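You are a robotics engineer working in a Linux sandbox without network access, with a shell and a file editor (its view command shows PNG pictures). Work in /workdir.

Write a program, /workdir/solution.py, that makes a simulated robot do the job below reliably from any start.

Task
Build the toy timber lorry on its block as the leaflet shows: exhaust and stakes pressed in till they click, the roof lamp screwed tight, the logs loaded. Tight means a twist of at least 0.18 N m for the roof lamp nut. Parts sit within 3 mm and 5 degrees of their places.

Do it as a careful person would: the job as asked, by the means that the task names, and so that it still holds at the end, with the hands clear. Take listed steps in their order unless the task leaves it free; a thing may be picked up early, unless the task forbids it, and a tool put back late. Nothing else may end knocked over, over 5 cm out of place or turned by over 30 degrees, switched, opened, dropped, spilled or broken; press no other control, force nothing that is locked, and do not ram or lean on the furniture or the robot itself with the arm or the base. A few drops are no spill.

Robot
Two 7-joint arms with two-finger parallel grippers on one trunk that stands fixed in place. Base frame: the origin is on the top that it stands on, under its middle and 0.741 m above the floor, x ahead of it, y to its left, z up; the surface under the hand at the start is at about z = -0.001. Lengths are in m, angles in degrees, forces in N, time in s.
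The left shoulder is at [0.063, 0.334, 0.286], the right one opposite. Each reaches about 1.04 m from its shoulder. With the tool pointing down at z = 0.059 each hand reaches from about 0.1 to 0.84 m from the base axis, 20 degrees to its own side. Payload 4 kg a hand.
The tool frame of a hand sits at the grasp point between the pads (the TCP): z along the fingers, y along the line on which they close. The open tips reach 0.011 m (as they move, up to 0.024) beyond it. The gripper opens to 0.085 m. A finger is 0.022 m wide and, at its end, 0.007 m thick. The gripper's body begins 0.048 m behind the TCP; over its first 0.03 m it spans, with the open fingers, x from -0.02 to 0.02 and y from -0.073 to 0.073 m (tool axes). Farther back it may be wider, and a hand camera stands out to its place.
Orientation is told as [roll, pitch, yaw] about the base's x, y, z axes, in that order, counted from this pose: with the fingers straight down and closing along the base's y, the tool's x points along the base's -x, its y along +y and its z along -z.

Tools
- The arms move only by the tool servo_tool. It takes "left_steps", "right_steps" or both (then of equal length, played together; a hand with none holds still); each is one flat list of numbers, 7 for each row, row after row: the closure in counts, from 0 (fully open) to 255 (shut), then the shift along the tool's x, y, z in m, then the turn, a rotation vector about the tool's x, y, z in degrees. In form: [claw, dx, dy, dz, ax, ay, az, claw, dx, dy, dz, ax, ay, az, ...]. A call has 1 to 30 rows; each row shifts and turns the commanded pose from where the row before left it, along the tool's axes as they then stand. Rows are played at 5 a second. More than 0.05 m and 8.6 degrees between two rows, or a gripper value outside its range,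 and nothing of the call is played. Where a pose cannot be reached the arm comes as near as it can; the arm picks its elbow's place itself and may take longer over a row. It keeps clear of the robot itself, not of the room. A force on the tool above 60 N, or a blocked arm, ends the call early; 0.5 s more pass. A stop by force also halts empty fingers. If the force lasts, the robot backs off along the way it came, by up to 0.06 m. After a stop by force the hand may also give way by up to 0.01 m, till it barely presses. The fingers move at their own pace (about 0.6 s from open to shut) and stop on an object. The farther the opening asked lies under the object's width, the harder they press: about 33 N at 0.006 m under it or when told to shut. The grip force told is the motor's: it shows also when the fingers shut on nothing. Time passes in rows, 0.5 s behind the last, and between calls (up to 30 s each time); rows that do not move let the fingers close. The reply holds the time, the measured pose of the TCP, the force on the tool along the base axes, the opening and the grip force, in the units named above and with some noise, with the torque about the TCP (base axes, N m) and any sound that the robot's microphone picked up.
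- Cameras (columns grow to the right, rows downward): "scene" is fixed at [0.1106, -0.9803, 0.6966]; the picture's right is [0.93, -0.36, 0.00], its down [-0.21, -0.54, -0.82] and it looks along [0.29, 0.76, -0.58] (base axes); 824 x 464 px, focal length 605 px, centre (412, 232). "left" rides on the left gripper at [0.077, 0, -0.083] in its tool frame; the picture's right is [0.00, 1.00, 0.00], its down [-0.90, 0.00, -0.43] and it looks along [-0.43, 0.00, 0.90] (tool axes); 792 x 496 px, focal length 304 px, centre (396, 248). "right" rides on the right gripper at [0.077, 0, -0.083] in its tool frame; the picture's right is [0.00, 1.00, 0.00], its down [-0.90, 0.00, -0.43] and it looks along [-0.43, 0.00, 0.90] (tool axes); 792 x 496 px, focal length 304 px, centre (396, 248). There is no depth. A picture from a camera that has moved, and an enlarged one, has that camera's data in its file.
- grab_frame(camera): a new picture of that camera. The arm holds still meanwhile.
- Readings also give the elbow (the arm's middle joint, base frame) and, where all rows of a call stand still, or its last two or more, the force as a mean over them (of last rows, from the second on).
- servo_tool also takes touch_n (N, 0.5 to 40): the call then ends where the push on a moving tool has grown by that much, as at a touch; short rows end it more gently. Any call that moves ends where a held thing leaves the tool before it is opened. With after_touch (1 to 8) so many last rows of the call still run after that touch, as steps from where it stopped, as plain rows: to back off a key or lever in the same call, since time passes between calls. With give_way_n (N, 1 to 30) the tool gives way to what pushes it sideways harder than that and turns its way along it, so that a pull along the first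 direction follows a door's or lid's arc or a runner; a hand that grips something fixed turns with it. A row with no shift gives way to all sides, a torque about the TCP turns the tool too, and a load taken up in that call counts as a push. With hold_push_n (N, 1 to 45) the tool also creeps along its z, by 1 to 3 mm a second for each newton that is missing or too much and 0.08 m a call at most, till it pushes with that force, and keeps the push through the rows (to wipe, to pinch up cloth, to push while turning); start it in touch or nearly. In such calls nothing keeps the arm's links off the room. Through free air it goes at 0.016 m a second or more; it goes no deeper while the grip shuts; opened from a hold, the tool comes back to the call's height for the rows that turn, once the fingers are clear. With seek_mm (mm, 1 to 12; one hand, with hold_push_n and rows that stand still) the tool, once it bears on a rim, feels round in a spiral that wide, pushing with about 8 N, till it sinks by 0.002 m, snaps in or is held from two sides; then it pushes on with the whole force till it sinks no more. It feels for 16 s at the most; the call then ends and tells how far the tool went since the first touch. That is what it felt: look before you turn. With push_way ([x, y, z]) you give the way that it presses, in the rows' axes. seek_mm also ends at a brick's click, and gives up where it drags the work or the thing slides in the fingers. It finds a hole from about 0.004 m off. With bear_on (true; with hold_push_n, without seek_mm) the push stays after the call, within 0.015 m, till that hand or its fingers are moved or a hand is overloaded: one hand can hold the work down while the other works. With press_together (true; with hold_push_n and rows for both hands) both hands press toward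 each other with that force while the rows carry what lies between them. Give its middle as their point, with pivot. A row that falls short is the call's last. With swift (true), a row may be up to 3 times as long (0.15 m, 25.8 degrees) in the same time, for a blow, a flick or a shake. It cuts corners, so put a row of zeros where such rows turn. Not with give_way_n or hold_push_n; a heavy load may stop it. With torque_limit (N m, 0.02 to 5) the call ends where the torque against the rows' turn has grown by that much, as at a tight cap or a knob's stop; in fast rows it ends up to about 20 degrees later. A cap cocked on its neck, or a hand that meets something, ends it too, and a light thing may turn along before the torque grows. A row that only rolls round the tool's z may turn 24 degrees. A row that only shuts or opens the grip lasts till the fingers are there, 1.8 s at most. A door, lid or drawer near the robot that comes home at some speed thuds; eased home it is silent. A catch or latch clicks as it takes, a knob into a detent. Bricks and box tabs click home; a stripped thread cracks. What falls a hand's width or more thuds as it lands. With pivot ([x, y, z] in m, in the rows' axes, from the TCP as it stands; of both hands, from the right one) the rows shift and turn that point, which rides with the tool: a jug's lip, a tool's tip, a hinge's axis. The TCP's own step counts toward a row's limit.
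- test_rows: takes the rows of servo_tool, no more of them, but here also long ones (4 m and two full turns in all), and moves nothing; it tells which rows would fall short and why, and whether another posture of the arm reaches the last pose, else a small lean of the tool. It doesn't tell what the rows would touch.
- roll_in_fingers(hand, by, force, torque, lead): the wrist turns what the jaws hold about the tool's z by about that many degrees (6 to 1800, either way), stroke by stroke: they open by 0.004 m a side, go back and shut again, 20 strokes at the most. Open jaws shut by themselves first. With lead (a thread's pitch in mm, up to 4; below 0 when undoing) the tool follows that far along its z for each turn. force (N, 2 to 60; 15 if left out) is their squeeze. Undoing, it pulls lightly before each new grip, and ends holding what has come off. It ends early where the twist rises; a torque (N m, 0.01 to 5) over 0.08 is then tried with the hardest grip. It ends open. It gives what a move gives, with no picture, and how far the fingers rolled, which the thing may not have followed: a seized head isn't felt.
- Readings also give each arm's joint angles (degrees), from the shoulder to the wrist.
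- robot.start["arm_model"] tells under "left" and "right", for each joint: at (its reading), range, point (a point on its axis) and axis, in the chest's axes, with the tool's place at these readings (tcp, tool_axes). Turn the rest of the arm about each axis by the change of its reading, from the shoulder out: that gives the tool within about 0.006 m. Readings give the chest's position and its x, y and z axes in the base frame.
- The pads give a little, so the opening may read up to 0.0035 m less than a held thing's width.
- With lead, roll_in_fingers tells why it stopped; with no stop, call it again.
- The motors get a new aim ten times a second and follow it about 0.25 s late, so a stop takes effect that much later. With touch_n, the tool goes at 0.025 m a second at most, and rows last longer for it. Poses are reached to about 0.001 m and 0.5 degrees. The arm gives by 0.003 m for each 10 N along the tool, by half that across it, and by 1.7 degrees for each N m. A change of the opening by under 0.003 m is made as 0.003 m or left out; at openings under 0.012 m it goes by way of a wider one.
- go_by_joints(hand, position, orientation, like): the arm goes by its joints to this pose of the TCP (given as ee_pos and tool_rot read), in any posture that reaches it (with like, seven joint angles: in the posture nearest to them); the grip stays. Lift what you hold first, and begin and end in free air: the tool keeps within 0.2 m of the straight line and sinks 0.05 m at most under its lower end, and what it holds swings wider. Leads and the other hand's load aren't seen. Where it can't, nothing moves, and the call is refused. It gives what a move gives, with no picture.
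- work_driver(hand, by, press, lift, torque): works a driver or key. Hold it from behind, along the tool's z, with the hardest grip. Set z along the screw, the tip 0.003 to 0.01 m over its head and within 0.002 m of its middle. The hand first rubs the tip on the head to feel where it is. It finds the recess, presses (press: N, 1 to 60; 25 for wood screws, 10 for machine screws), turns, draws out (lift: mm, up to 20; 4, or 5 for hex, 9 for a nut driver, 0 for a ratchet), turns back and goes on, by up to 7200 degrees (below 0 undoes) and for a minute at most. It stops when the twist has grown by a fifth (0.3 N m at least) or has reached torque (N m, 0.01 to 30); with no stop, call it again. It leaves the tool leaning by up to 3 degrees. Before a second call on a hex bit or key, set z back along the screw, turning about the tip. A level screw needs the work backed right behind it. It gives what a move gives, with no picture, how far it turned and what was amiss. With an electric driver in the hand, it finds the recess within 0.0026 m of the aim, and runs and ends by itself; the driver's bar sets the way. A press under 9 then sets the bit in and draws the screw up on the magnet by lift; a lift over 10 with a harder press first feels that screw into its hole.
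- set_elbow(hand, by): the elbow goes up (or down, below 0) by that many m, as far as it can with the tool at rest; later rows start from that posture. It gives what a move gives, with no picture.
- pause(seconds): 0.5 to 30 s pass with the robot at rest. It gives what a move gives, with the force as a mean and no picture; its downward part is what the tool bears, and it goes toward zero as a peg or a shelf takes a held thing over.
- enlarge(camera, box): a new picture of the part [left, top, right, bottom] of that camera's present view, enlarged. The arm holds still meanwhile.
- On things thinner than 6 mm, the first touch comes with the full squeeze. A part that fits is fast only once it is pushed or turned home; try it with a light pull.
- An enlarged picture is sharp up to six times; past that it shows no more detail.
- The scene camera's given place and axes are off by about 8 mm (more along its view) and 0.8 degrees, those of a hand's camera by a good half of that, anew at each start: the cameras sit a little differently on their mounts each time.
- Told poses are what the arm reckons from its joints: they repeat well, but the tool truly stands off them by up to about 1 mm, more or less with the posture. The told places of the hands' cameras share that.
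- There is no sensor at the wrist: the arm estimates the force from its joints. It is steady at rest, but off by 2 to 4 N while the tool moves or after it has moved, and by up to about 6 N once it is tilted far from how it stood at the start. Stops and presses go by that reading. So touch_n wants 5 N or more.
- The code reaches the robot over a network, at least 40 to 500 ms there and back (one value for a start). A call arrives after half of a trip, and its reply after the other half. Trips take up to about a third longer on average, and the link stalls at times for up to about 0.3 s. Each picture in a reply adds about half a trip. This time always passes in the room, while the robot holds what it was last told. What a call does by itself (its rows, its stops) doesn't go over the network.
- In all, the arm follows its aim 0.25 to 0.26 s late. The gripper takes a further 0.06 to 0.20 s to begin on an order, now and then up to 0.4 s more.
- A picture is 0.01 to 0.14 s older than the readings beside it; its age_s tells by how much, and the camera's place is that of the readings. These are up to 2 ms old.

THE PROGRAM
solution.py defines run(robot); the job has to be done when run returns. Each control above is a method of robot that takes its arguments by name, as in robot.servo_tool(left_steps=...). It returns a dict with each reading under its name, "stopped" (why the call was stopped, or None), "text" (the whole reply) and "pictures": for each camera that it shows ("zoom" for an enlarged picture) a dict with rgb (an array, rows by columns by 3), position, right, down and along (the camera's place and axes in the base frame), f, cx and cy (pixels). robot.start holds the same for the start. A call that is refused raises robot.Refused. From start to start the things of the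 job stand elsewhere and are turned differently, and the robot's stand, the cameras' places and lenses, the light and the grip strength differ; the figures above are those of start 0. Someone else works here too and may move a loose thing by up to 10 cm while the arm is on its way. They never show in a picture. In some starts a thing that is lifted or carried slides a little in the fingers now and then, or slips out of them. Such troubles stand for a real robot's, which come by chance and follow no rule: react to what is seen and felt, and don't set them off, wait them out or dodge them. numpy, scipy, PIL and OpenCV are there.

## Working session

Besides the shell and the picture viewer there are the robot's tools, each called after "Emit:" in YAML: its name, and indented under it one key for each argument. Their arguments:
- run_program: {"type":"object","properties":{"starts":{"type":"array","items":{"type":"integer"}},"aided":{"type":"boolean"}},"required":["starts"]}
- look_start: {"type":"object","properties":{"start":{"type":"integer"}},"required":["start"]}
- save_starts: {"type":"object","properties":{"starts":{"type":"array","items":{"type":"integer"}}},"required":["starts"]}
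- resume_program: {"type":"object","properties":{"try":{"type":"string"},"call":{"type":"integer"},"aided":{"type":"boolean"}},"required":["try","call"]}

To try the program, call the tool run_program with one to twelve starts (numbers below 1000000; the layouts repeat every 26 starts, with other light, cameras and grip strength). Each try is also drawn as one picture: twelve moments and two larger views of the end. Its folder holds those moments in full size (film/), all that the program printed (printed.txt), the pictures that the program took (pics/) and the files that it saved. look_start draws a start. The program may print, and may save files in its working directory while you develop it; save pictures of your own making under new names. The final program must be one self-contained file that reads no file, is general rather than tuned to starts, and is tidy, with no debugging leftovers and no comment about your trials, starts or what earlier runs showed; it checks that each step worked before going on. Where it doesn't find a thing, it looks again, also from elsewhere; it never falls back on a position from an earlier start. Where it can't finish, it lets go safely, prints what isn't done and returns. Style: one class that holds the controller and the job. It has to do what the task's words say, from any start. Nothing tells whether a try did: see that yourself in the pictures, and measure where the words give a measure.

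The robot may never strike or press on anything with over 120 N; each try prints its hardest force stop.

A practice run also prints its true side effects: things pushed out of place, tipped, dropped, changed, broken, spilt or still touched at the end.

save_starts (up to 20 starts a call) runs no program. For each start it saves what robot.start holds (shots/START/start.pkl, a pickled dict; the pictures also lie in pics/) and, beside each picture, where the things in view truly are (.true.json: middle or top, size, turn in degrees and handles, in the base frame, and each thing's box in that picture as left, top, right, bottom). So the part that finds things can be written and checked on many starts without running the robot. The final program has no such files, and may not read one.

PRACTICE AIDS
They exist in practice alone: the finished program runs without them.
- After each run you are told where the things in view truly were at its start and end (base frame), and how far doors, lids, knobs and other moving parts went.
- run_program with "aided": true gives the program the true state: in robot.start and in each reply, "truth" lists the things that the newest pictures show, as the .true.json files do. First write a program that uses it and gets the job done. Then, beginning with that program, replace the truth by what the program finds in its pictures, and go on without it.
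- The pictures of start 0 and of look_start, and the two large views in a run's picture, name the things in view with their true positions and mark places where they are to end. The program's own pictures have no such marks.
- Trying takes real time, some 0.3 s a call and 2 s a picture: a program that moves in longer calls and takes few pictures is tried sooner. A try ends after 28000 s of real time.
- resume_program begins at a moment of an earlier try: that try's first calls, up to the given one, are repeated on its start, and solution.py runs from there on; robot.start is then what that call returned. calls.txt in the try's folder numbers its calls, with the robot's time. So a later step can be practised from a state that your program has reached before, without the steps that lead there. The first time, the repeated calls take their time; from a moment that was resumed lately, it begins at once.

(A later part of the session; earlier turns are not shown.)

```bash
cd /workdir/dev; cat src/60_base*
```

```text
# ---------------------------------------------------------------- the controller

HANDS = {"left": 1, "right": -1}
OPEN = 0.0853
PICTURE = np.array([792, 496])
SIGHT = np.array([-np.sin(np.radians(9)), 0, np.cos(np.radians(9))])


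class Trouble(Exception):
    """A step went wrong; the job may try it again."""


class Unreached(Trouble):
    """The arm could not take up a pose."""


class LorryBuilder:
    def __init__(self, robot):
        self.robot, self.reading = robot, robot.start
        self.arms = {hand: make_arm(robot.start["arm_model"][hand], robot.start["chest position"]) for hand in HANDS}
        self.claws, self.aims = dict.fromkeys(HANDS, 0), {hand: self.tool(hand) for hand in HANDS}
        self.told_mounts = {hand: inverse(self.tool(hand)) @ camera_of(robot.start["pictures"][hand]) for hand in HANDS}
        self.mounts = dict(self.told_mounts)
        self.lenses = {hand: robot.start["pictures"][hand]["f"] for hand in HANDS}
        self.parked = set()
        self.fixtures = [(STAND, np.eye(4)), (TABLE, shift(z=0.28))]
        self.things, self.held, self.heard, self.trouble = [], None, "", ""
        self.steps = [SimpleNamespace(kind=kind, host=host, place=np.array(place) * MM, depth=depth * MM, part=None, doubt=None)
                      for kind, host, place, depth in STEPS]
        self.board, self.floor, self.avoided, self.block_lost = None, [], [], False

    # ------------------------------------------------------------ readings and moves

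    def command(self, name, **arguments):
        try:
            reply = getattr(self.robot, name)(**arguments)
        except self.robot.Refused as refusal:
            raise Unreached(str(refusal)) from refusal
        if "left_ee_pos" in reply:
            self.reading = reply
        if "hand" in arguments:
            self.aims[arguments["hand"]] = self.tool(arguments["hand"])
        self.heard += " ".join(row for row in reply["text"].splitlines() if row.startswith("heard"))
        self.log_call(name, arguments, reply)  #DBG
        return reply

    def tool(self, hand):
        roll, pitch, yaw = self.reading[hand + "_tool_rot"]
        return tool_pose(self.reading[hand + "_ee_pos"], yaw, pitch, roll)

    def width(self, hand):
        return self.reading[hand + "_width"]

    def joints(self, hand):
        return np.array(self.reading[hand + "_joint angles"], float)

    def set_fingers(self, hand, width):
        self.claws[hand] = int(np.clip(round(255 * (1 - width / OPEN)), 0, 255))
        self.command("servo_tool", **{hand + "_steps": [self.claws[hand]] + [0] * 6})

    def follow(self, hand, poses, stride=0.035, swing=7.5, **options):
        """Moves the tool straight from pose to pose, in rows no longer than the stride, and tells why it stopped."""
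        path, rows = [self.aims[hand]], []
        for pose in poses:
            metres, degrees = offset(pose, path[-1])
            count = int(max(metres / stride, degrees / swing) + 0.999) or 1
            step = difference(pose, path[-1]) / count
            for _ in range(count):
                path.append(nudged(path[-1], step))
                row = inverse(path[-2]) @ path[-1]
                rows.append([self.claws[hand], *row[:3, 3], *np.degrees(rotvec(row))])
        for first in range(0, len(rows), 30):
            stopped = self.command("servo_tool", **{hand + "_steps": np.ravel(rows[first:first + 30]).tolist()}, **options)["stopped"]
            self.note_aim(hand, path[first:first + 31], stopped)
            if stopped or not self.arrived(hand, path[first:first + 31][-1], 0.025, 8):
                return stopped or "fell short"
        return None

    def note_aim(self, hand, path, stopped):
        """Keeps track of the commanded pose, from which the next rows count; the measured one scatters about it."""
        aim, tool = path[-1], self.tool(hand)
        if stopped and "row's line" in stopped:
            poses = [nudged(a, t * difference(b, a)) for a, b in zip(path, path[1:]) for t in np.arange(1, 6) / 5]
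            aim = min(poses, key=lambda pose: np.linalg.norm(pose[:3, 3] - tool[:3, 3]))
        elif stopped:
            aim = tool
        metres, degrees = offset(aim, tool)
        pressing = np.linalg.norm(self.reading[hand + "_contact_force"]) > 4
        if not pressing:
            aim = nudged(aim, difference(tool, aim) * (0.25 if metres < 2.5 * MM and degrees < 1.5 else 1))
        self.aims[hand] = aim

    def arrived(self, hand, goal, metres=4 * MM, degrees=2.0):
        return all(np.less(offset(self.tool(hand), goal), (metres, degrees)))

    def unwind(self, hand, goal):
        """Takes the arm by its joints, in short legs and high up, to the elbow-up posture for a pose."""
        first, last = self.joints(hand), posture(self.arms[hand], goal)[0]
        legs = np.linspace(first, last, int(np.abs(last - first).max() / 70) + 2)[1:]
        for joints, pose in zip(legs, [forward(self.arms[hand], joints) for joints in legs[:-1]] + [goal]):
            angles = Rotation.from_matrix((pose @ DOWN)[:3, :3]).as_euler("xyz", degrees=True)
            self.command("go_by_joints", hand=hand, position=aloft(pose)[:3, 3].tolist(), orientation=angles.tolist(),
                         like=joints.tolist())

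    def raise_elbow(self, hand):
        if elbow_and_wrist(self.arms[hand], self.tool(hand))[0][2] - self.reading[hand + "_elbow"][2] > 0.012:
            self.command("set_elbow", hand=hand, by=0.3)

    def bodies(self, *without):
        """Everything known that stands about, as (shape, pose) pairs."""
        return self.fixtures + [(thing.shape, thing.pose) for thing in self.things
                                if thing is not self.held and all(thing is not other for other in without)]

    def load(self, hand):
        """Points, in the tool's axes, that outline what the hand holds."""
        return apply(self.held.in_hand, skin_of(self.held.kind)) if self.held and self.held.hand == hand else None

    def room_for(self, hand, tool, width, bodies, load=None, far=0.03):
        """The least gap that the hand, its forearm and a load, given in the tool's axes, leave to the bodies."""
        model = hand_model(round(width / MM))
        elbow, wrist = elbow_and_wrist(self.arms[hand], tool)
        links = np.r_[np.linspace(apply(tool, -0.24 * Z), wrist, 3), np.linspace(wrist, elbow, 7)[1:5]]
        own = model.points if load is None else np.r_[model.points, load]
        radii = np.r_[model.radii, np.zeros(len(own) - len(model.radii)), np.full(len(links), 0.05)]
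        return clearance(np.r_[apply(tool, own), links], radii, bodies, far)

    def route(self, hand, goal):
        """Poses that lead past the robot's posts and over everything else to above the goal."""
        arm, start = self.arms[hand], self.tool(hand)
        first, last = posture(arm, [start, goal])[0]
        first[6] += 360 * round((self.joints(hand)[6] - first[6]) / 360)
        count = int(max(np.abs(last - first).max() / 6.5, offset(goal, start)[0] / 0.03)) + 2
        poses = [start] + [forward(arm, joints) for joints in np.linspace(first, last, count)[1:-1]] + [goal]
        heights = np.linspace(start[2, 3], goal[2, 3], count)
        stand, *bodies = self.bodies()

        def room(i, obstacles):
            return self.room_for(hand, raised(poses[i], heights[i] - poses[i][2, 3]), self.width(hand), obstacles, self.load(hand))

        for i in range(1, count - 1):
            while room(i, [stand]) < 0.02 and poses[i][0, 3] < 0.35:
                poses[i] = shift(0.01) @ poses[i]
            while room(i, bodies) < 0.02 and heights[i] < 0.5:
                heights[i] += 0.015
        heights = np.maximum(heights, np.maximum(np.r_[heights[1:], 0], np.r_[0, heights[:-1]]))
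        heights = np.minimum(np.maximum.accumulate(heights), np.maximum.accumulate(heights[::-1])[::-1])
        return [raised(pose, height - pose[2, 3]) for pose, height in zip(poses, heights)]

    def travel(self, hand, goal):
        """Takes the hand to a pose in free air, with the other hand out of the way."""
        self.park(next(other for other in HANDS if other != hand))
        self.parked.discard(hand)
        self.fly(hand, goal)

    def fly(self, hand, goal):
        self.raise_elbow(hand)
        path = self.route(hand, goal)
        self.follow(hand, path)
        self.check_hold(hand)
        if not self.arrived(hand, path[-1], 10 * MM, 4):
            self.log("fly by joints", hand, pp(self.tool(hand)), pp(goal), self.joints(hand), posture(self.arms[hand], goal))  #DBG
            self.follow(hand, [aloft(self.tool(hand))])
            self.unwind(hand, goal)
            self.check_hold(hand)
            if not self.arrived(hand, aloft(goal), 10 * MM, 4):
                raise Unreached("the arm does not get there")
        if not self.arrived(hand, goal):
            self.follow(hand, [goal], 0.02)
        self.check_hold(hand)
        if not self.arrived(hand, goal, 6 * MM, 3):
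            raise Unreached("the arm does not get there")

    def park(self, hand):
        if hand not in self.parked:
            rest = tool_pose((0.33, 0.62 * HANDS[hand], 0.35), 180 + 45 * HANDS[hand])
            self.fly(hand, rest)
            if abs(self.joints(hand)[2]) > 30:
                self.unwind(hand, rest)
            self.parked.add(hand)

    # ------------------------------------------------------------ pictures

    def enlarge(self, hand, left, top, wide):
        wide = min(wide, PICTURE[0])
        size = PICTURE * wide / PICTURE[0]
        corner = np.clip((left, top), 0, PICTURE - size)
        return self.command("enlarge", camera=hand, box=np.r_[corner, corner + size].tolist())["pictures"]["zoom"]

    def photograph(self, hand, points=None):
        """A view from the hand's camera, enlarged so far that it just shows the points."""
        if points is None:
            picture = self.enlarge(hand, 172, 0, 448)
        else:
            lens = SimpleNamespace(camera=self.tool(hand) @ self.mounts[hand], f=self.lenses[hand], middle=PICTURE / 2)
            pixels = np.clip(project(lens, points)[0], 0, PICTURE)
            size = PICTURE * max((np.ptp(pixels, axis=0) / PICTURE).max(), 1 / 6)
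            picture = self.enlarge(hand, *(pixels.min(axis=0) + pixels.max(axis=0) - size) / 2, size[0])
        tool = camera_of(picture) @ inverse(self.told_mounts[hand])
        view = make_view(picture, tool @ self.mounts[hand], [(hand_model(round(self.width(hand) / MM)), tool)])
        view.tool = tool
        if self.floor:
            note_backdrop(view, self.board, self.fixtures[:2])
        self.log_view(hand, picture, view)  #DBG
        return view

    def settle(self):
        self.command("pause", seconds=0.6)

    def calibrate(self, hand):
        """Finds how the camera truly sits on the hand from the look of the finger pads."""
        self.set_fingers(hand, 0.079)
        self.settle()
        picture = self.enlarge(hand, 216, 215, 360)
        self.log_pads(hand, picture)  #DBG
        self.told_mounts[hand] = inverse(self.tool(hand)) @ camera_of(picture)
        pads, view = pads_shape(self.width(hand)), make_view(picture, self.told_mounts[hand])
        shifts = grid(*[np.arange(-18, 19, 1.5) * MM] * 3)
        scores = match(pads, np.eye(4), shifts, [view], 1.2 * MM)
        fits = [fit(pads, shift(*shifts[i]), [view], [0.01] * 3 + [0.6] * 3, reach=2 * MM) for i in np.argsort(-scores)[:3]]
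        best = max(fits, key=lambda found: found.share)
        self.log("pads", hand, difference(best.pose, np.eye(4)) * ([1e3] * 3 + [57.3] * 3), best.share, scores.max())  #DBG
        self.mounts[hand] = inverse(best.pose) @ self.told_mounts[hand]

    def viewpoint(self, target, span, way=-Z, hands=HANDS):
        """A hand and a tool pose whose camera sees the target from the span, as nearly along the way as can be."""
        angles = grid((-25, 0, 25), (-35, -20, -5, 9, 25, 40), range(0, 360, 15))
        tools = np.tile(np.eye(4), (len(angles), 1, 1))
        tools[:, :3, :3] = Rotation.from_euler("xyz", angles, degrees=True).as_matrix() @ DOWN[:3, :3]
        sights = tools[:, :3, :3] @ SIGHT
        tools[:, :3, 3] = target - span * sights - tools[:, :3, :3] @ self.mounts["left"][:3, 3]
        options = []
        for hand in hands:
            joints, margin = posture(self.arms[hand], tools)
            cost = (np.degrees(np.arccos(np.clip(sights @ way, -1, 1))) / 12 + np.abs(joints - self.joints(hand)).max(axis=1) / 90
                    + strain(joints, margin) + 0.5 * (hand in self.parked))
            options += [(cost[i], hand, i) for i in np.flatnonzero(margin > 6)]
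        bodies = self.bodies()
        for _, hand, i in sorted(options):
            eye = target - span * sights[i]
            if self.room_for(hand, tools[i], self.width(hand), bodies) > 0.02 and not any(
                    cast(shape, apply(inverse(pose), eye), (target - eye)[None] @ pose[:3, :3])[0][0] < 1 - 0.05 / span
                    for shape, pose in bodies if shape is not TABLE):
                return hand, tools[i]
        raise Trouble("no place to look from")

    def look_at(self, target, span, points=None, **wishes):
        hand, tool = self.viewpoint(target, span, **wishes)
        self.travel(hand, tool)
        self.settle()
        return self.photograph(hand, points)

    # ------------------------------------------------------------ the survey

    def wake(self):
        """Lifts both hands above everything and sets up their cameras."""
        for hand in HANDS:
            self.follow(hand, [aloft(self.tool(hand))])
        for hand in sorted(HANDS, key=lambda h: -HANDS[h] * self.tool(h)[1, 3]):
            self.park(hand)
            self.calibrate(hand)

    def overview(self):
        """Views of the whole board and the table around it, from high up."""
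        first = [make_view(picture, camera_of(picture)) for name, picture in self.robot.start["pictures"].items()]
        for view, name in zip(first, self.robot.start["pictures"]):
            if name in HANDS:
                view.covers = [(hand_model(85), view.camera @ inverse(self.told_mounts[name]))]
        views, aims = [], []
        for _ in range(12):
            self.board, score = locate_board(first + views + views)
            self.log("board", self.board[:3, 3], np.degrees(rotvec(self.board)), score)  #DBG
            spots = [spot for spot in apply(self.board, grid((-0.32, 0, 0.32), (-0.14, 0.14), [0]))
                     if all(np.linalg.norm(spot - aim) > 0.07 for aim in aims)]
            if not spots:
                break
            aims.append(min(spots, key=lambda spot: np.linalg.norm(spot - (aims[-1] if aims else Y))))
            views.append(self.look_at(aims[-1], 0.5))
        return views

    def survey(self):
        """Finds the board, the leaflet and all the parts."""
        views = self.overview()
        board = fit_board(self.board, views)
        leaflet = fit_leaflet(board.pose, views)
        self.log("board", pp(board.pose), board.share, "leaflet", pp(inverse(board.pose) @ leaflet.pose), leaflet.share)  #DBG
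        if board.share < 0.55:
            raise Trouble("the parts board is not to be seen")
        self.board = board.pose
        self.floor = [(BOARD, self.board), (TABLE, raised(self.board, -BOARD_THICKNESS))]
        self.fixtures = [(STAND, np.eye(4)), (LEAFLET, leaflet.pose)] + self.floor
        for view in views:
            note_backdrop(view, self.board, self.fixtures[:2])
        for kind in COUNTS:
            self.discover(kind, views, self.ground(apply(self.board, corners((-0.62, -0.42, 0), (0.55, 0.45, 0)))), 0.95)

    # ------------------------------------------------------------ keeping track of the parts

    def of_kind(self, kind):
        return [thing for thing in self.things if thing.kind == kind]

    def screens(self, *without):
        """The bodies that can hide something from a camera."""
        return [body for body in self.bodies(*without) if body[0] is not TABLE]

    def ground(self, around, cell=3 * MM):
        """A grid of spots on the table and the board that spans the given points."""
        xs, ys = (np.arange(low, high, cell) for low, high in zip(around.min(axis=0)[:2], around.max(axis=0)))
        spots = grid(xs, ys, [0.0])
        lorry = [(thing.shape, thing.pose) for thing in self.things if thing.placed]
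        spots[:, 2] = np.maximum(np.minimum(top_of(self.floor, spots), self.board[2, 3]), top_of(lorry, spots))
        return spots.reshape(len(xs), len(ys), 3)

    def discover(self, kind, views, spots, sure=np.inf):
        """Adds the missing parts of a kind that the views show; a find that is not sure must stand a close look."""
        seen, hints = [thing.pose for thing in self.of_kind(kind)], [self.board @ socket for socket in SOCKETS.get(kind, [])]
        for _ in range(2):
            finds = detect(kind, self.missing(kind), views, spots, self.screens(), seen, hints) if self.missing(kind) else []
            seen += [one.pose for one in finds]
            if all([self.adopt(kind, one.pose, one.rating > sure) for one in finds]):
                break

    def missing(self, kind):
        return COUNTS[kind] - len(self.of_kind(kind))

    def adopt(self, kind, pose, sure):
        thing = SimpleNamespace(kind=kind, shape=SHAPES[kind], pose=pose, placed=False, clear=False, tries=0)
        self.things.append(thing)
        self.log("found", kind, pp(pose), sure, self.error(thing))  #DBG
        try:
            sure = sure or self.refit(thing, [self.look_at(apply(pose, thing.shape.heart), 0.2 + thing.shape.size,
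                                                           self.around(thing), way=unit(0.3 * pose[:3, 1] * (1, 1, 0) - Z))])
        except Trouble:
            sure = False
        if not sure:
            self.forget(thing)
        return sure

    def forget(self, thing):
        self.things = [other for other in self.things if other is not thing]

    def search(self, kind, near):
        """Looks for a missing part: about the given point first, then farther and farther around it."""
        missing = self.missing(kind)
        ring = [turn(Z, angle)[:3, 0] for angle in (0, 90, 180, 270)]
        aims = [(near, 0.36, -Z), (near, 0.36, unit(0.5 * Y - Z)), (near, 0.36, unit(-0.5 * Y - Z))]
        aims += [(near + 0.2 * way, 0.42, -Z) for way in ring]
        aims += [(spot, 0.5, -Z) for spot in apply(self.board, grid((-0.42, -0.14, 0.14, 0.42), (-0.24, 0.16), [0]))]
        views = []
        for aim, span, way in aims:
            aim = np.r_[aim[:2], self.board[2, 3]]
            try:
                views.append(self.look_at(aim, span, way=way))
            except Trouble:
                continue
            self.discover(kind, views[-3:], self.ground(aim + corners(-0.6 * span * np.ones(3), 0.6 * span * np.ones(3))))
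            if self.missing(kind) < missing:
                return
        raise Trouble(f"the {kind} is nowhere to be seen")

    def repose(self, thing, pose, eye):
        """The nearest pose, as seen from the eye, in which a loose part would stand in its socket or rest on level ground."""
        for socket in SOCKETS.get(thing.kind, []):
            if offset(pose, self.board @ socket)[0] < 8 * MM and pose[2, 2] > 0.95:
                return shift(*pose[:2, 3], (self.board @ socket)[2, 3])
        pose = squared(thing.kind, pose)
        body, sight = apply(pose, grid(*np.linspace(thing.shape.low, thing.shape.high, 14).T)), unit(eye - pose[:3, 3])
        return shift(*sight / max(sight[2], 0.5) * (np.median(top_of(self.bodies(thing), body)) - body[:, 2].min())) @ pose

    def afloat(self, thing, pose):
        """How far a part at this pose would hang over, or sink into, what is under it."""
        skin = apply(pose, skin_of(thing.kind))
        return abs(clearance(skin, np.zeros(len(skin)), self.bodies(thing)))

    def refit(self, thing, views, reach=0.012):
        """Fits a loose part anew to close views, and notes whether they settle which way round it lies."""
        kind, shape, others, fits = thing.kind, thing.shape, self.screens(thing), []
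        heart, free = apply(thing.pose, shape.heart), [6 * MM] * 3 + [10] * 3
        poses = [shift(*heart) @ turn(Z, angle * min(0.1 / shape.size, 4)) @ shift(*-heart) @ thing.pose for angle in range(-2, 3)]
        start = best_match(shape, poses, square(reach, 1.5 * MM, np.arange(-2, 3) * reach / 3), views, 2 * MM, others)[0]
        start = levelled(kind, unspun(kind, fit(shape, start, views, free, others, 3 * MM).pose, thing.pose))
        for pose in [start] if thing.clear else look_alikes(kind, start):
            found = fit(shape, pose, views, free, others, 2 * MM if pose is start else 3 * MM)
            found.share -= 0.04 * max(self.afloat(thing, found.pose) / MM - 2, 0)
            level = fit(shape, self.repose(thing, found.pose, views[-1].camera[:3, 3]), views,
                        [6 * MM, 6 * MM, 0.3 * MM, 0.02, 0.02, 10], others, 2 * MM)
            found = level if level.share > found.share - 0.06 else found
            found.pose = levelled(kind, unspun(kind, found.pose, pose))
            found.misfit = red_misfit(shape, found.pose, views, others)
            fits.append(found)
        best, *rivals = sorted(fits, key=lambda found: found.misfit / 2 - found.support)
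        twins = [other.pose for other in self.of_kind(kind) if other is not thing]
        self.log("refit", kind, pp(best.pose), "share %.2f rating %.2f" % (best.share, rating(shape, best, views, others)), [(round(f.support), round(f.misfit)) for f in [best] + rivals[:4]], self.error(thing, best.pose))  #DBG
        if rating(shape, best, views, others) < 0.72 or not apart(shape, best.pose, twins):
            return False

        def beaten(rival):
            same_up = rival.pose[:3, 2] @ best.pose[:3, 2] > 0.95
            if offset(unspun(kind, rival.pose, best.pose), best.pose)[1] < 18 or rival.misfit - best.misfit > 50:
                return True
            return best.support - rival.support > (4 if kind in SPINS else 9) and not (same_up and "red" in shape.paint)

        thing.pose, thing.clear = best.pose, all(map(beaten, rivals))
        return True

    def around(self, thing, margin=0.02):
        return apply(thing.pose, corners(thing.shape.low - margin, thing.shape.high + margin))

    def lose(self, thing, near):
        self.forget(thing)
        self.search(thing.kind, near)

    def locate(self, thing, views, reach=0.012):
        """Refits a loose part; one that has gone is searched for."""
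        if not self.refit(thing, views, reach):
            self.lose(thing, thing.pose[:3, 3])
            raise Trouble(f"the {thing.kind} is not where it was")

    def inspect(self, thing, views=()):
        """Looks at a part from several sides, until it is plain which way round it lies."""
        views, front = list(views), np.degrees(np.arctan2(thing.pose[1, 0], thing.pose[0, 0]))
        for turns in (35, 200, 110, 290):
            way = unit(-Z - 0.65 * turn(Z, front + turns)[:3, 0])
            views.append(self.look_at(apply(thing.pose, thing.shape.heart), max(0.22, 2.6 * thing.shape.size),
                                      self.around(thing), way=way))
            self.locate(thing, views)
            if thing.clear and len(views) > 1:
                return
        thing.clear = True
```

```bash
cd /workdir/runs; sed -n 95,135p 024_start6/log.txt | cut -c1-220; echo ....; sed -n 355,395p 024_start6/log.txt | cut -c1-220
```

```text
[182 387s c38] refit deck (152.2 -265.3 5.2 | 12.3 1.4 -80.2) share 0.94 rating 1.19 [(221, 0), (190, 0), (106, 0), (55, 0)] err [0.  0.1 0.5] yaw -0 tilt 12
[186 401s c39] refit deck (152.4 -266.6 5.6 | 11.9 1.5 -80.2) share 0.92 rating 1.17 [(417, 0)] err [ 0.3 -1.2  0.8] yaw -0 tilt 12
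[186 401s c39] plan deck NONE
[186 401s c39] plan deck NONE
[186 401s c40] plan deck left 26.6 grip (-22.0 0.0 25.8 | 180.0 -15.0 0.0) pick (147.5 -245.3 31.2 | 180.0 -15.0 -80.4) put (383.8 -100.4 30.6 | 180.0 -15.0 -72.7) 72
[193 426s c40] refit deck (153.0 -266.0 4.7 | 12.3 1.5 -80.1) share 0.95 rating 1.20 [(224, 0)] err [ 0.9 -0.7 -0.1] yaw -0 tilt 12
[193 426s c40] plan deck left 26.7 grip (-22.0 0.0 25.8 | 180.0 -15.0 0.0) pick (148.1 -244.7 30.3 | -180.0 -15.0 -80.3) put (383.8 -100.4 30.6 | 180.0 -15.0 -72.7) 72
[197 432s c41] refit deck (152.8 -265.8 4.5 | 12.1 1.4 -80.1) share 0.96 rating 1.21 [(458, 0)] err [ 0.6 -0.4 -0.3] yaw -0 tilt 12
[197 432s c41] plan deck left 26.8 grip (-22.0 0.0 25.8 | 180.0 -15.0 0.0) pick (147.8 -244.4 30.1 | 180.0 -15.0 -80.2) put (383.8 -100.4 30.6 | 180.0 -15.0 -72.7) 72
[201 440s c41] gripped deck width 58.8 of 58.0 off (0.5 -0.2 -0.8 | -0.2 -0.1 -0.1) 33.5
[205 446s c42] put down at (390.4 -121.4 4.8 | -0.0 0.0 -72.7) tool (383.9 -100.7 31.5 | 180.0 -15.0 -72.7)
[209 453s c42] in hand deck (0.6 1.0 1.4 | 2.7 -1.8 0.6) 0.68
[212 461s c42]   > servo_tool | stopped in row 9 (left hand): TOUCH
[212 461s c42]   down (1.6 0.2 -2.3 | -0.0 0.2 -0.1) [1.0, -1.0, 0.2]
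[215 465s c42] plan deck left 2.9 grip (21.0 0.0 22.3 | 180.0 0.0 180.0) pick (396.9 -142.4 29.9 | -180.0 0.2 107.4) put (272.5 -143.6 80.0 | -180.0 0.0 -72.9) 65
[221 477s c42] refit deck (390.8 -121.4 5.4 | -0.0 0.0 -72.5) share 0.96 rating 1.21 [(231, 0)] err [-0.2  0.6 -0.1] yaw 0 tilt 0
[221 477s c42] plan deck left 3.5 grip (21.0 0.0 24.3 | 180.0 0.0 180.0) pick (397.1 -141.4 29.7 | -180.0 -0.0 107.5) put (272.5 -143.6 82.0 | -180.0 0.0 -72.9) 65
[225 483s c43] refit deck (391.2 -121.7 5.1 | -0.0 0.0 -72.6) share 0.96 rating 1.21 [(398, 0)] err [ 0.2  0.3 -0.4] yaw 0 tilt 0
[225 483s c43] plan deck left 3.4 grip (21.0 0.0 22.3 | 180.0 0.0 180.0) pick (397.5 -141.7 27.4 | -180.0 -0.0 107.4) put (272.5 -143.6 80.0 | -180.0 0.0 -72.9) 72
[230 492s c43] TROUBLE the fingers do not get down to the deck 
[230 492s c43] plan deck right 4.9 grip (21.0 0.0 22.3 | 180.0 0.0 180.0) pick (397.5 -141.7 27.4 | -180.0 -0.0 107.4) put (272.5 -143.6 80.0 | -180.0 0.0 -72.9) 72
[240 518s c44] refit deck (407.2 -125.3 5.0 | 0.0 0.0 -72.5) share 0.47 rating 0.51 [(-15, 0)] err [16.2 -3.3 -0.5] yaw 0 tilt 0
[243 522s c45] found deck (423.6 -178.6 6.0 | 0.2 -0.3 -72.6) False err [-0.4 -0.5  0.5] yaw -1 tilt 0
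[246 530s c45] refit deck (424.1 -178.4 5.5 | 0.0 -0.0 -72.5) share 0.79 rating 1.04 [(147, 0), (112, 0), (-20, 0), (-25, 0)] err [ 0.1 -0.4 -0.1] yaw -1 tilt 0
[246 530s c45] TROUBLE the deck is not where it was 
[246 530s c45] plan deck left 3.1 grip (21.0 0.0 24.3 | 180.0 0.0 180.0) pick (430.4 -198.5 29.8 | 180.0 0.0 107.5) put (272.5 -143.6 82.0 | -180.0 0.0 -72.9) 72
[254 555s c46] refit deck (424.2 -177.4 5.2 | -0.0 0.0 -72.4) share 0.96 rating 1.21 [(230, 0)] err [ 0.2  0.6 -0.3] yaw -0 tilt 0
[254 555s c46] plan deck left 2.9 grip (21.0 0.0 24.3 | 180.0 0.0 180.0) pick (430.5 -197.5 29.6 | -180.0 -0.0 107.6) put (272.5 -143.6 82.0 | -180.0 0.0 -72.9) 72
[258 561s c46] refit deck (424.5 -177.6 5.1 | -0.0 0.0 -72.4) share 0.96 rating 1.21 [(397, 0)] err [ 0.5  0.4 -0.4] yaw -0 tilt 0
[258 561s c46] plan deck left 2.9 grip (21.0 0.0 24.3 | 180.0 0.0 180.0) pick (430.8 -197.6 29.4 | -180.0 -0.0 107.6) put (272.5 -143.6 82.0 | -180.0 0.0 -72.9) 72
[262 569s c46] gripped deck width 58.0 of 58.0 off (0.2 -0.8 0.4 | -0.0 -0.0 -0.0) 33.5
[267 579s c47] in hand deck (-0.2 0.0 -0.2 | -0.2 0.1 -0.1) 0.96
[267 579s c47] lorry (-1.1 -1.0 -0.4 | 0.2 0.2 0.4) 0.86
[267 579s c47] host underframe (0.0 -0.1 30.0 | -0.0 0.0 -0.0)
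[271 584s c47] in hand deck (0.0 -0.0 -0.0 | -0.0 0.0 0.0) 0.96
[271 584s c47] lorry (-0.1 0.1 -0.0 | 0.1 0.1 -0.0) 0.85
[271 584s c47] host underframe (-0.0 -0.0 30.0 | -0.0 0.0 -0.0)
[275 599s c47]   > servo_tool | stopped in row 21 (left hand): TOUCH
[275 599s c47]   down (-0.1 0.6 -0.1 | 0.2 -0.0 -0.0) [1.0, -1.2, 0.0]
[277 600s c47] in hand deck (0.1 0.0 -0.1 | 0.1 -0.1 0.0) 0.86
[282 606s c47] SITS deck (0.1 0.4 -0.1 | -0.5 0.0 0.0) 0.98
....
[676 1494s c83]   HEARD ['heard: snap']
[676 1494s c83]   push 7 (0.3 -0.3 0.2 | -0.0 0.1 -0.4) [-3.3, 1.0, 23.4] heard: snap
[680 1499s c83] === STEP log [-0.057 -0.008  0.072]
[680 1499s c83] plan log right 3.7 grip (0.0 0.0 22.0 | 180.0 0.0 0.0) pick (483.7 -375.8 36.2 | -175.2 0.3 96.6) put (304.3 -216.8 100.0 | -179.8 -0.2 107.1) 30
[684 1507s c83] refit log (481.3 -376.7 13.1 | -0.0 0.0 96.6) share 0.89 rating 1.14 [(58, 0)] err [-0.7  0.3 -0.9] yaw 180 tilt 6
[684 1507s c84] plan log right 3.2 grip (0.0 0.0 22.0 | 180.0 0.0 180.0) pick (481.3 -376.7 35.1 | 180.0 0.0 96.6) put (304.3 -216.8 100.0 | 179.8 0.2 -72.9) 30
[688 1513s c84] refit log (481.3 -377.1 13.0 | 0.0 0.0 96.6) share 0.89 rating 1.14 [(119, 0)] err [-0.7 -0.1 -1. ] yaw 180 tilt 6
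[688 1513s c85] plan log right 3.1 grip (0.0 0.0 22.0 | 180.0 0.0 180.0) pick (481.3 -377.1 35.0 | 180.0 0.0 96.6) put (304.3 -216.8 100.0 | 179.8 0.2 -72.9) 30
[692 1521s c85] gripped log width 16.0 of 16.3 off (-0.3 1.0 -0.3 | -0.0 0.0 -0.1) 33.8
[699 1536s c85] in hand log (0.4 0.1 0.0 | 0.0 0.7 -0.0) 0.86
[699 1536s c85] lorry (0.1 -0.5 -0.5 | -0.1 0.1 0.1) 0.90
[699 1536s c85] host deck (-0.1 0.0 52.1 | -0.0 0.0 -0.0)
[703 1541s c85] in hand log (0.2 -0.0 -1.0 | -0.0 -0.4 -0.0) 0.94
[703 1541s c85] lorry (0.4 -0.1 0.1 | -0.1 0.0 -0.1) 0.89
[703 1541s c85] host deck (0.0 0.0 52.1 | 0.0 -0.0 0.0)
[707 1553s c85]   > servo_tool | stopped in row 8 (right hand): TOUCH
[707 1553s c85]   down (-0.2 -0.2 -0.1 | -0.0 0.3 -0.1) [0.2, 1.5, 1.9]
[712 1559s c85] SITS log (0.3 2.6 0.5 | -0.0 1.7 -0.0) 0.93
[720 1584s c86] lorry (-0.6 -0.2 -0.7 | 0.0 0.2 0.1) 0.90
[720 1584s c86] host deck (0.2 0.2 52.1 | 0.0 0.0 0.0)
[720 1584s c86] SITS log (0.9 2.4 -0.9 | -0.0 1.5 -0.3) 0.68
[720 1584s c86] refit log (301.6 -216.1 77.5 | 0.0 0.0 107.3) share 0.85 rating 1.10 [(102, 0)] err [-0.4 -0.1  0.5] yaw 0 tilt 11
[720 1584s c86] TROUBLE the log has not stayed at its place 
[720 1584s c87] plan log left 0.8 grip (0.0 0.0 22.0 | 180.0 0.0 180.0) pick (301.6 -216.1 99.4 | 180.0 -0.0 -72.7) put (304.4 -216.1 99.3 | 180.0 -0.2 -72.7) 30
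[726 1595s c87] refit log (302.5 -216.4 77.4 | 0.0 0.0 107.3) share 0.93 rating 1.18 [(56, 0)] err [ 0.5 -0.4  0.4] yaw 0 tilt 11
[726 1595s c87] plan log left 0.8 grip (0.0 0.0 22.0 | 180.0 0.0 180.0) pick (302.5 -216.4 99.4 | 180.0 -0.0 -72.7) put (304.4 -216.1 99.3 | 180.0 -0.2 -72.7) 30
[730 1600s c88] refit log (302.2 -216.5 77.5 | 0.0 0.0 107.3) share 0.90 rating 1.15 [(114, 0)] err [ 0.2 -0.5  0.5] yaw 0 tilt 11
[730 1600s c88] plan log left 0.8 grip (0.0 0.0 22.0 | 180.0 0.0 0.0) pick (302.2 -216.5 99.5 | 180.0 -0.0 -72.7) put (304.4 -216.1 99.3 | 180.0 -0.2 -72.7) 30
[734 1608s c88] gripped log width 16.0 of 16.3 off (0.4 0.0 0.0 | 0.1 0.1 -0.2) 33.8
[740 1616s c88] in hand log (-0.4 0.1 -0.3 | 0.0 -0.2 -0.0) 0.93
[740 1616s c88] lorry (-0.1 -0.1 -0.3 | -0.0 -0.0 0.1) 0.93
[740 1616s c88] host deck (-0.1 0.0 52.0 | -0.0 0.0 -0.1)
[744 1620s c89] in hand log (-0.1 -0.1 -0.1 | -0.0 0.3 0.1) 0.88
[744 1620s c89] lorry (0.0 -0.4 0.0 | -0.1 0.0 -0.0) 0.88
[744 1620s c89] host deck (-0.0 -0.0 52.1 | -0.0 0.0 -0.0)
[748 1633s c89]   > servo_tool | stopped in row 8 (left hand): TOUCH
[748 1633s c89]   down (0.5 -0.7 -0.6 | 0.1 0.0 -0.1) [-0.1, -0.7, 1.5]
[753 1639s c89] SITS log (-1.0 -0.6 0.7 | 0.0 1.0 0.1) 0.88
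[753 1639s c89] === STEP log [-0.057  0.008  0.072]
[753 1639s c91] plan log right 11.9 grip (6.0 0.0 22.4 | 180.0 15.0 0.0) pick (375.9 -532.5 37.1 | 178.1 15.2 -10.7) put (288.0 -215.3 115.4 | 179.9 15.1 107.3) 30
[761 1663s c91] refit log (369.5 -532.5 13.5 | 0.0 -0.0 169.9) share 0.92 rating 1.17 [(66, 0)] err [-1.5 -0.5  0.5] yaw -0 tilt 11
```

```bash
cd /workdir/dev; cat src/20_parts.py; cat t41.py; python t41.py 022 024 2>&1 | tail -20
```

```text
# ---------------------------------------------------------------- the kit (x to the cab, z up, origin under the middle)

def peg(x, foot, height, paint, radius=3.9, chamfer=1.5):
    profile = [(foot, radius), (foot + height - chamfer, radius), (foot + height, radius - chamfer)]
    return lathe(profile, paint, (x, 0, 0), rims=[0, 2])


def wheel(side):
    tyre = [(31.2, 21), (32.9, 23), (42.8, 23), (44.5, 21)]
    return [lathe([(side * h, r) for h, r in profile], paint, axis=1, rims=rims) for profile, paint, rims in
            (([(21, 6.5), (31.2, 6.5)], "wood", [0, 1]), (tyre, "tyre", [0, 3]), ([(44.5, 7.2), (45.7, 7)], "wood", [1]))]


STAKE_HOLES = [(-20, -23), (-20, 23), (-94, -23), (-94, 23)]
DECK_HOLES = [(50, 0, 4.3), (-56, 0, 4.15), (9, -19, 4.45)] + [(x, y, 3.4) for x, y in STAKE_HOLES]

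SHAPES = {
    "block": make_shape([box(249.8, 109.4, (0, 14), "grey"), box(220, 37.4, (14, 30), "grey"),
                         peg(100, 30, 9, "steel"), peg(-5, 30, 9, "steel")]),
    "underframe": make_shape([box(224, 40, (0, 11), "wood")]
                             + [box(x, 40, (11, 22), "wood") for x in ((-112, -86.4), (-77.6, -34.4), (-25.6, 67.6), (76.4, 112))]
                             + [peg(-56, 22, 10, "wood"), peg(50, 22, 77, "steel", 4, 1),
                                spot((100, 0, 0), 4.2), spot((-5, 0, 0), 4.2)]),
    "wheel set": make_shape([lathe([(-21, 4), (21, 4)], "cream", axis=1, rims=[])] + wheel(1) + wheel(-1)),
    "deck": make_shape([box(240, 58, (0, 12), "cream")] + [peg(x, 12, 9, "wood") for x in (106, 86, 30)]
                       + [spot((x, y, z), r) for x, y, r in DECK_HOLES for z in (0, 12)]),
    "exhaust": make_shape([lathe([(0, 3), (1.2, 4.2), (10, 4.2), (10, 6), (18.8, 6), (18.8, 7), (54, 7), (56, 4.5), (76, 4.5)],
                                 "black", rims=[0, 3, 5, 6, 8])]),
    "bonnet": make_shape([box(43.9, 43.9, (0, 27.8), "red"), box((21.9, 22.9), 26, (4.5, 23), "steel")]
                         + [lathe([(21.9, 3.5), (23.5, 3.2)], "yellow", (0, y, 16.5), 0, [0]) for y in (-17.6, 17.6)]
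                         + [spot((x, 0, 0), 4.2) for x in (-10, 10)]),
    "cab": make_shape([box((-26.5, 25.4), 56, (0, 46), "red"), box(53.3, 57.2, (46, 54), "cream"),
                       box((-6.5, 19.7), 56.4, (25.6, 43), "glass"), box((24.4, 25.7), 46, (30.4, 43), "glass"),
                       spot((4.5, 0, 54), 4.35), spot((4.5, 0, 0), 4.35), spot((-15.5, 0, 0), 4.2)]),
    "nut": make_shape([lathe([(0, 15), (13.6, 15), (20.5, 13.5), (23, 8), (24, 2)], "orange", rims=[0]),
                       spot((0, 0, 0), 4.3)]),
    "stake": make_shape([lathe([(0, 2.2), (1, 3.2), (10, 3.2), (10, 6), (48, 6), (50, 4.5)], "yellow", rims=[0, 3, 5])]),
    "log": make_shape([lathe([(-55, 7.2), (-54.3, 8.1), (54.3, 8.1), (55, 7.2)], "bark", axis=0, rims=[0, 3])]),
}

COUNTS = {"block": 1, "deck": 1, "underframe": 1, "bonnet": 1, "cab": 1, "wheel set": 3, "log": 3, "nut": 1, "stake": 4, "exhaust": 1}
SPINS = {"wheel set": Y, "log": X, "exhaust": Z, "nut": Z, "stake": Z}
FACES = [np.eye(4), turn(X, 180), turn(X, 90), turn(X, -90), turn(Y, 90), turn(Y, -90)]
RESTS = {"block": [0], "deck": [0, 1, 2, 3], "underframe": [0, 2, 3], "cab": range(6), "bonnet": range(6), "wheel set": [0, 2],
         "log": [0], "nut": [0, 1, 4], "stake": [0, 4], "exhaust": [0, 4]}

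# Brightness, redness and yellowness beside the board's green (in natural logarithms), and how much they vary.
PAINTS = {"grey": ((0.2, 0.17, 0.03), (0.3, 0.04, 0.04)), "red": ((-0.15, 0.8, 0.5), (0.5, 0.2, 0.28)),
          "cream": ((0.72, 0.13, 0.0), (0.2, 0.05, 0.1)), "black": ((-0.8, 0.14, 0.01), (0.45, 0.05, 0.06)),
          "bark": ((0.12, 0.34, 0.25), (0.22, 0.04, 0.09)), "orange": ((0.22, 0.48, 0.85), (0.25, 0.18, 0.3)),
          "yellow": ((0.05, 0.28, 1.05), (0.35, 0.1, 0.5)), "wood": ((0.3, 0.39, 0.42), (0.2, 0.05, 0.1)),
          "tyre": ((-0.3, 0.43, 0.35), (0.25, 0.05, 0.13))}
HUES = np.array([[1 / 3, 1, 0.5], [1 / 3, -1, 0.5], [1 / 3, 0, -1]])


def finger_reach(width):
    """How far the fingertips stand beyond the TCP at this opening."""
    return np.sqrt((57.15 * MM) ** 2 - (width / 2 - 5.1 * MM) ** 2) - 32.1 * MM


def pads_shape(width):
    """The edges of the two finger pads as the hand's camera sees them."""
    gap, tip = width / 2 / MM, finger_reach(width) / MM
    root, items = tip - 37.4, []
    for side in (-1, 1):
        lines = [((10.94, y, root), (10.94, y, tip - 4)) for y in (0, 1.55, 6.6)]
        lines += [((9.94, 0.5, tip - 1), (9.94, 6, tip - 1)), ((10.94, 1.8, root), (10.94, 6.2, root)),
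                  ((-7, 0, tip), (7, 0, tip)), ((-10.94, 0, root + 3), (-10.94, 0, tip - 4))]
        items.append(box(21, (side * (gap + 0.3), side * (gap + 6)), (root + 0.3, tip - 1.5), "black", False))
        items += [line(*[(x, side * (gap + y), z) for x, y, z in ends]) for ends in lines]
    return make_shape(items, 0.6 * MM)


def hand_boxes(width):
    """The gripper with its camera, as boxes in the tool's axes (mm), each with the spacing of its test points."""
    gap, tip = width / 2 / MM, finger_reach(width) / MM
    boxes = [((38, 100), (-15, 15), (-125, -80), 12), ((-56, -30), (-17, 17), (-125, -82), 12),
             ((-46, 78), (-46, 46), (-215, -134), 24), ((-38, 38), (-40, 40), (-134, -98), 16),
             ((-20, 20), (-56 - 0.45 * gap, 56 + 0.45 * gap), (-98, -48), 10)]
    for side in (-1, 1):
        boxes += [((-11, 11), (side * gap, side * (gap + 6.6)), (tip - 38, tip), 4),
                  ((-7.5, 7.5), (side * (gap + 9), side * (gap + 13)), (tip - 38, tip - 6), 4),
                  ((-17, 17), (side * gap, side * (gap + 36)), (-56, tip - 38), 8)]
    return boxes


@lru_cache
def hand_model(millimetres):
    """The gripper at an opening: the shape that its camera sees, and test points on its skin with the radius that each stands for."""
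    boxes = hand_boxes(millimetres * MM)
    points, radii = [], []
    for *bounds, spacing in boxes:
        radius = 0.3 * (spacing - 4)
        ticks = [np.linspace(min(b) + radius, max(b) - radius, round(np.ptp(b) / spacing) + 1) for b in bounds]
        skin = np.ones([len(t) for t in ticks], bool)
        skin[1:-1, 1:-1, 1:-1] = False
        points.append(np.stack(np.meshgrid(*ticks, indexing="ij"), axis=-1)[skin])
        radii.append(np.full(skin.sum(), radius))
    return make_shape([box(*b[:3], "black", False) for b in boxes[4:]], points=np.vstack(points) * MM,
                      radii=np.concatenate(radii) * MM)


# ---------------------------------------------------------------- the surroundings (the board's origin is on its top)

BOARD_SIZE = np.array([0.835, 0.324])
BOARD_THICKNESS = 10 * MM
BOARD = make_shape([box(*BOARD_SIZE / MM, (-10, 0), "mat"), box((175.5, 327.5), (-105, -85), (0, 12), "black"),
                    box((-311.5, -289.5), (110.5, 132.5), (0, 12), "black")]
                   + [box((x - 2.3, x + 2.3), (-141.5, -49.5), (0, 2.5), "black") for x in (-365, -329, -286.5, -250.5, -208, -172)]
                   + [box((x - 4, x + 4), (y - 2, y + 2), (0, 2.5), "black", False)
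                      for x in (210, 290) for y in (100, 81, 45, 26, -10.5, -29.5)], 6 * MM)
TABLE = make_shape([box(4000, 4000, (-100, 0), "table", False)])
LEAFLET = make_shape([box(420, (0, 303), (-2, 0), "paper")], 6 * MM)
MAST = np.array([-0.01, 0.0])
STAND = make_shape([lathe([(-20, 55), (90, 55), (90, 35), (900, 35)], "black", (*MAST / MM, 0), rims=[])]
                   + [lathe([(-20, 62), (12, 62), (12, 48), (340, 48)], "grey", (62, y, 0), rims=[]) for y in (-333, 333)], 1)
from t39 import *
for run in sys.argv[1:]:
    o=[];P=None;h=None
    for l in open(f'../runs/{run}/log.txt'):
        m=re.search(r'\] board \((.*?)\)',l)
        if m: bz=parse(m[1])[2,3]*1e3
        m=re.search(r'refit block \((.*?)\)',l)
        if m: P=parse(m[1]);z0=P[2,3]
        m=re.search(r'\] lorry \((.*?)\) (\S+)',l)
        if m and float(m[2])>=.5: P=P@parse(m[1])
        m=re.search(r'plan .* (left|right) ',l)
        if m: hand=m[1][0]
        m=re.search(r'  down \((.*?)\)',l)
        if m: h=-parse(m[1])[2,3]
        m=re.search(r'SITS (underframe|deck|cab|bonnet)',l)
        if m and h is not None and abs(h)<.005: o.append('%s%s %4.1f/%4.1f'%(m[1][0],hand,h*1e3,(P[2,3]-z0+h)*1e3));h=None
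        m=re.search(r'rim error (\S+)',l)
        if m: o.append('r%s %4.1f/%4.1f'%(hand,float(m[1]),(P[2,3]-z0)*1e3+float(m[1])))
        if 'STEP log' in l: break
    print(run[4:],'%.1f'%(z0*1e3-bz),' '.join(o))
Traceback (most recent call last):
  File "/workdir/dev/t41.py", line 4, in <module>
    for l in open(f'../runs/{run}/log.txt'):
             ~~~~^^^^^^^^^^^^^^^^^^^^^^^^^^
FileNotFoundError: [Errno 2] No such file or directory: '../runs/022/log.txt'
```

```bash
cd /workdir/runs; ls 024_start6 | grep -v '^v[0-9]'; sed -n 224,242p 024_start6/calls.txt | cut -c1-330; cd ../dev; python t41.py $(cd ../runs; ls -d 022_* 024_*) 2>&1 | tail -20
```

```text
calls.txt
film
film.png
log.txt
pads_left13.pkl
pads_left13.png
pads_right7.pkl
pads_right7.png
pics
printed.txt
solution.py
truth.pkl
224 482.6 s pause
225 483.0 s enlarge
226 485.0 s servo_tool
227 486.4 s servo_tool
228 488.8 s servo_tool
229 490.6 s servo_tool
230 492.4 s servo_tool
231 493.9 s servo_tool
232 495.2 s set_elbow
233 502.9 s servo_tool
234 505.5 s servo_tool
235 507.3 s servo_tool
236 514.1 s servo_tool
237 515.5 s servo_tool
238 516.5 s servo_tool
239 517.9 s pause
240 518.2 s enlarge
241 520.4 s servo_tool
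242 521.8 s pause
Traceback (most recent call last):
  File "/workdir/dev/t41.py", line 20, in <module>
    print(run[4:],'%.1f'%(z0*1e3-bz),' '.join(o))
                          ^^
NameError: name 'z0' is not defined
```

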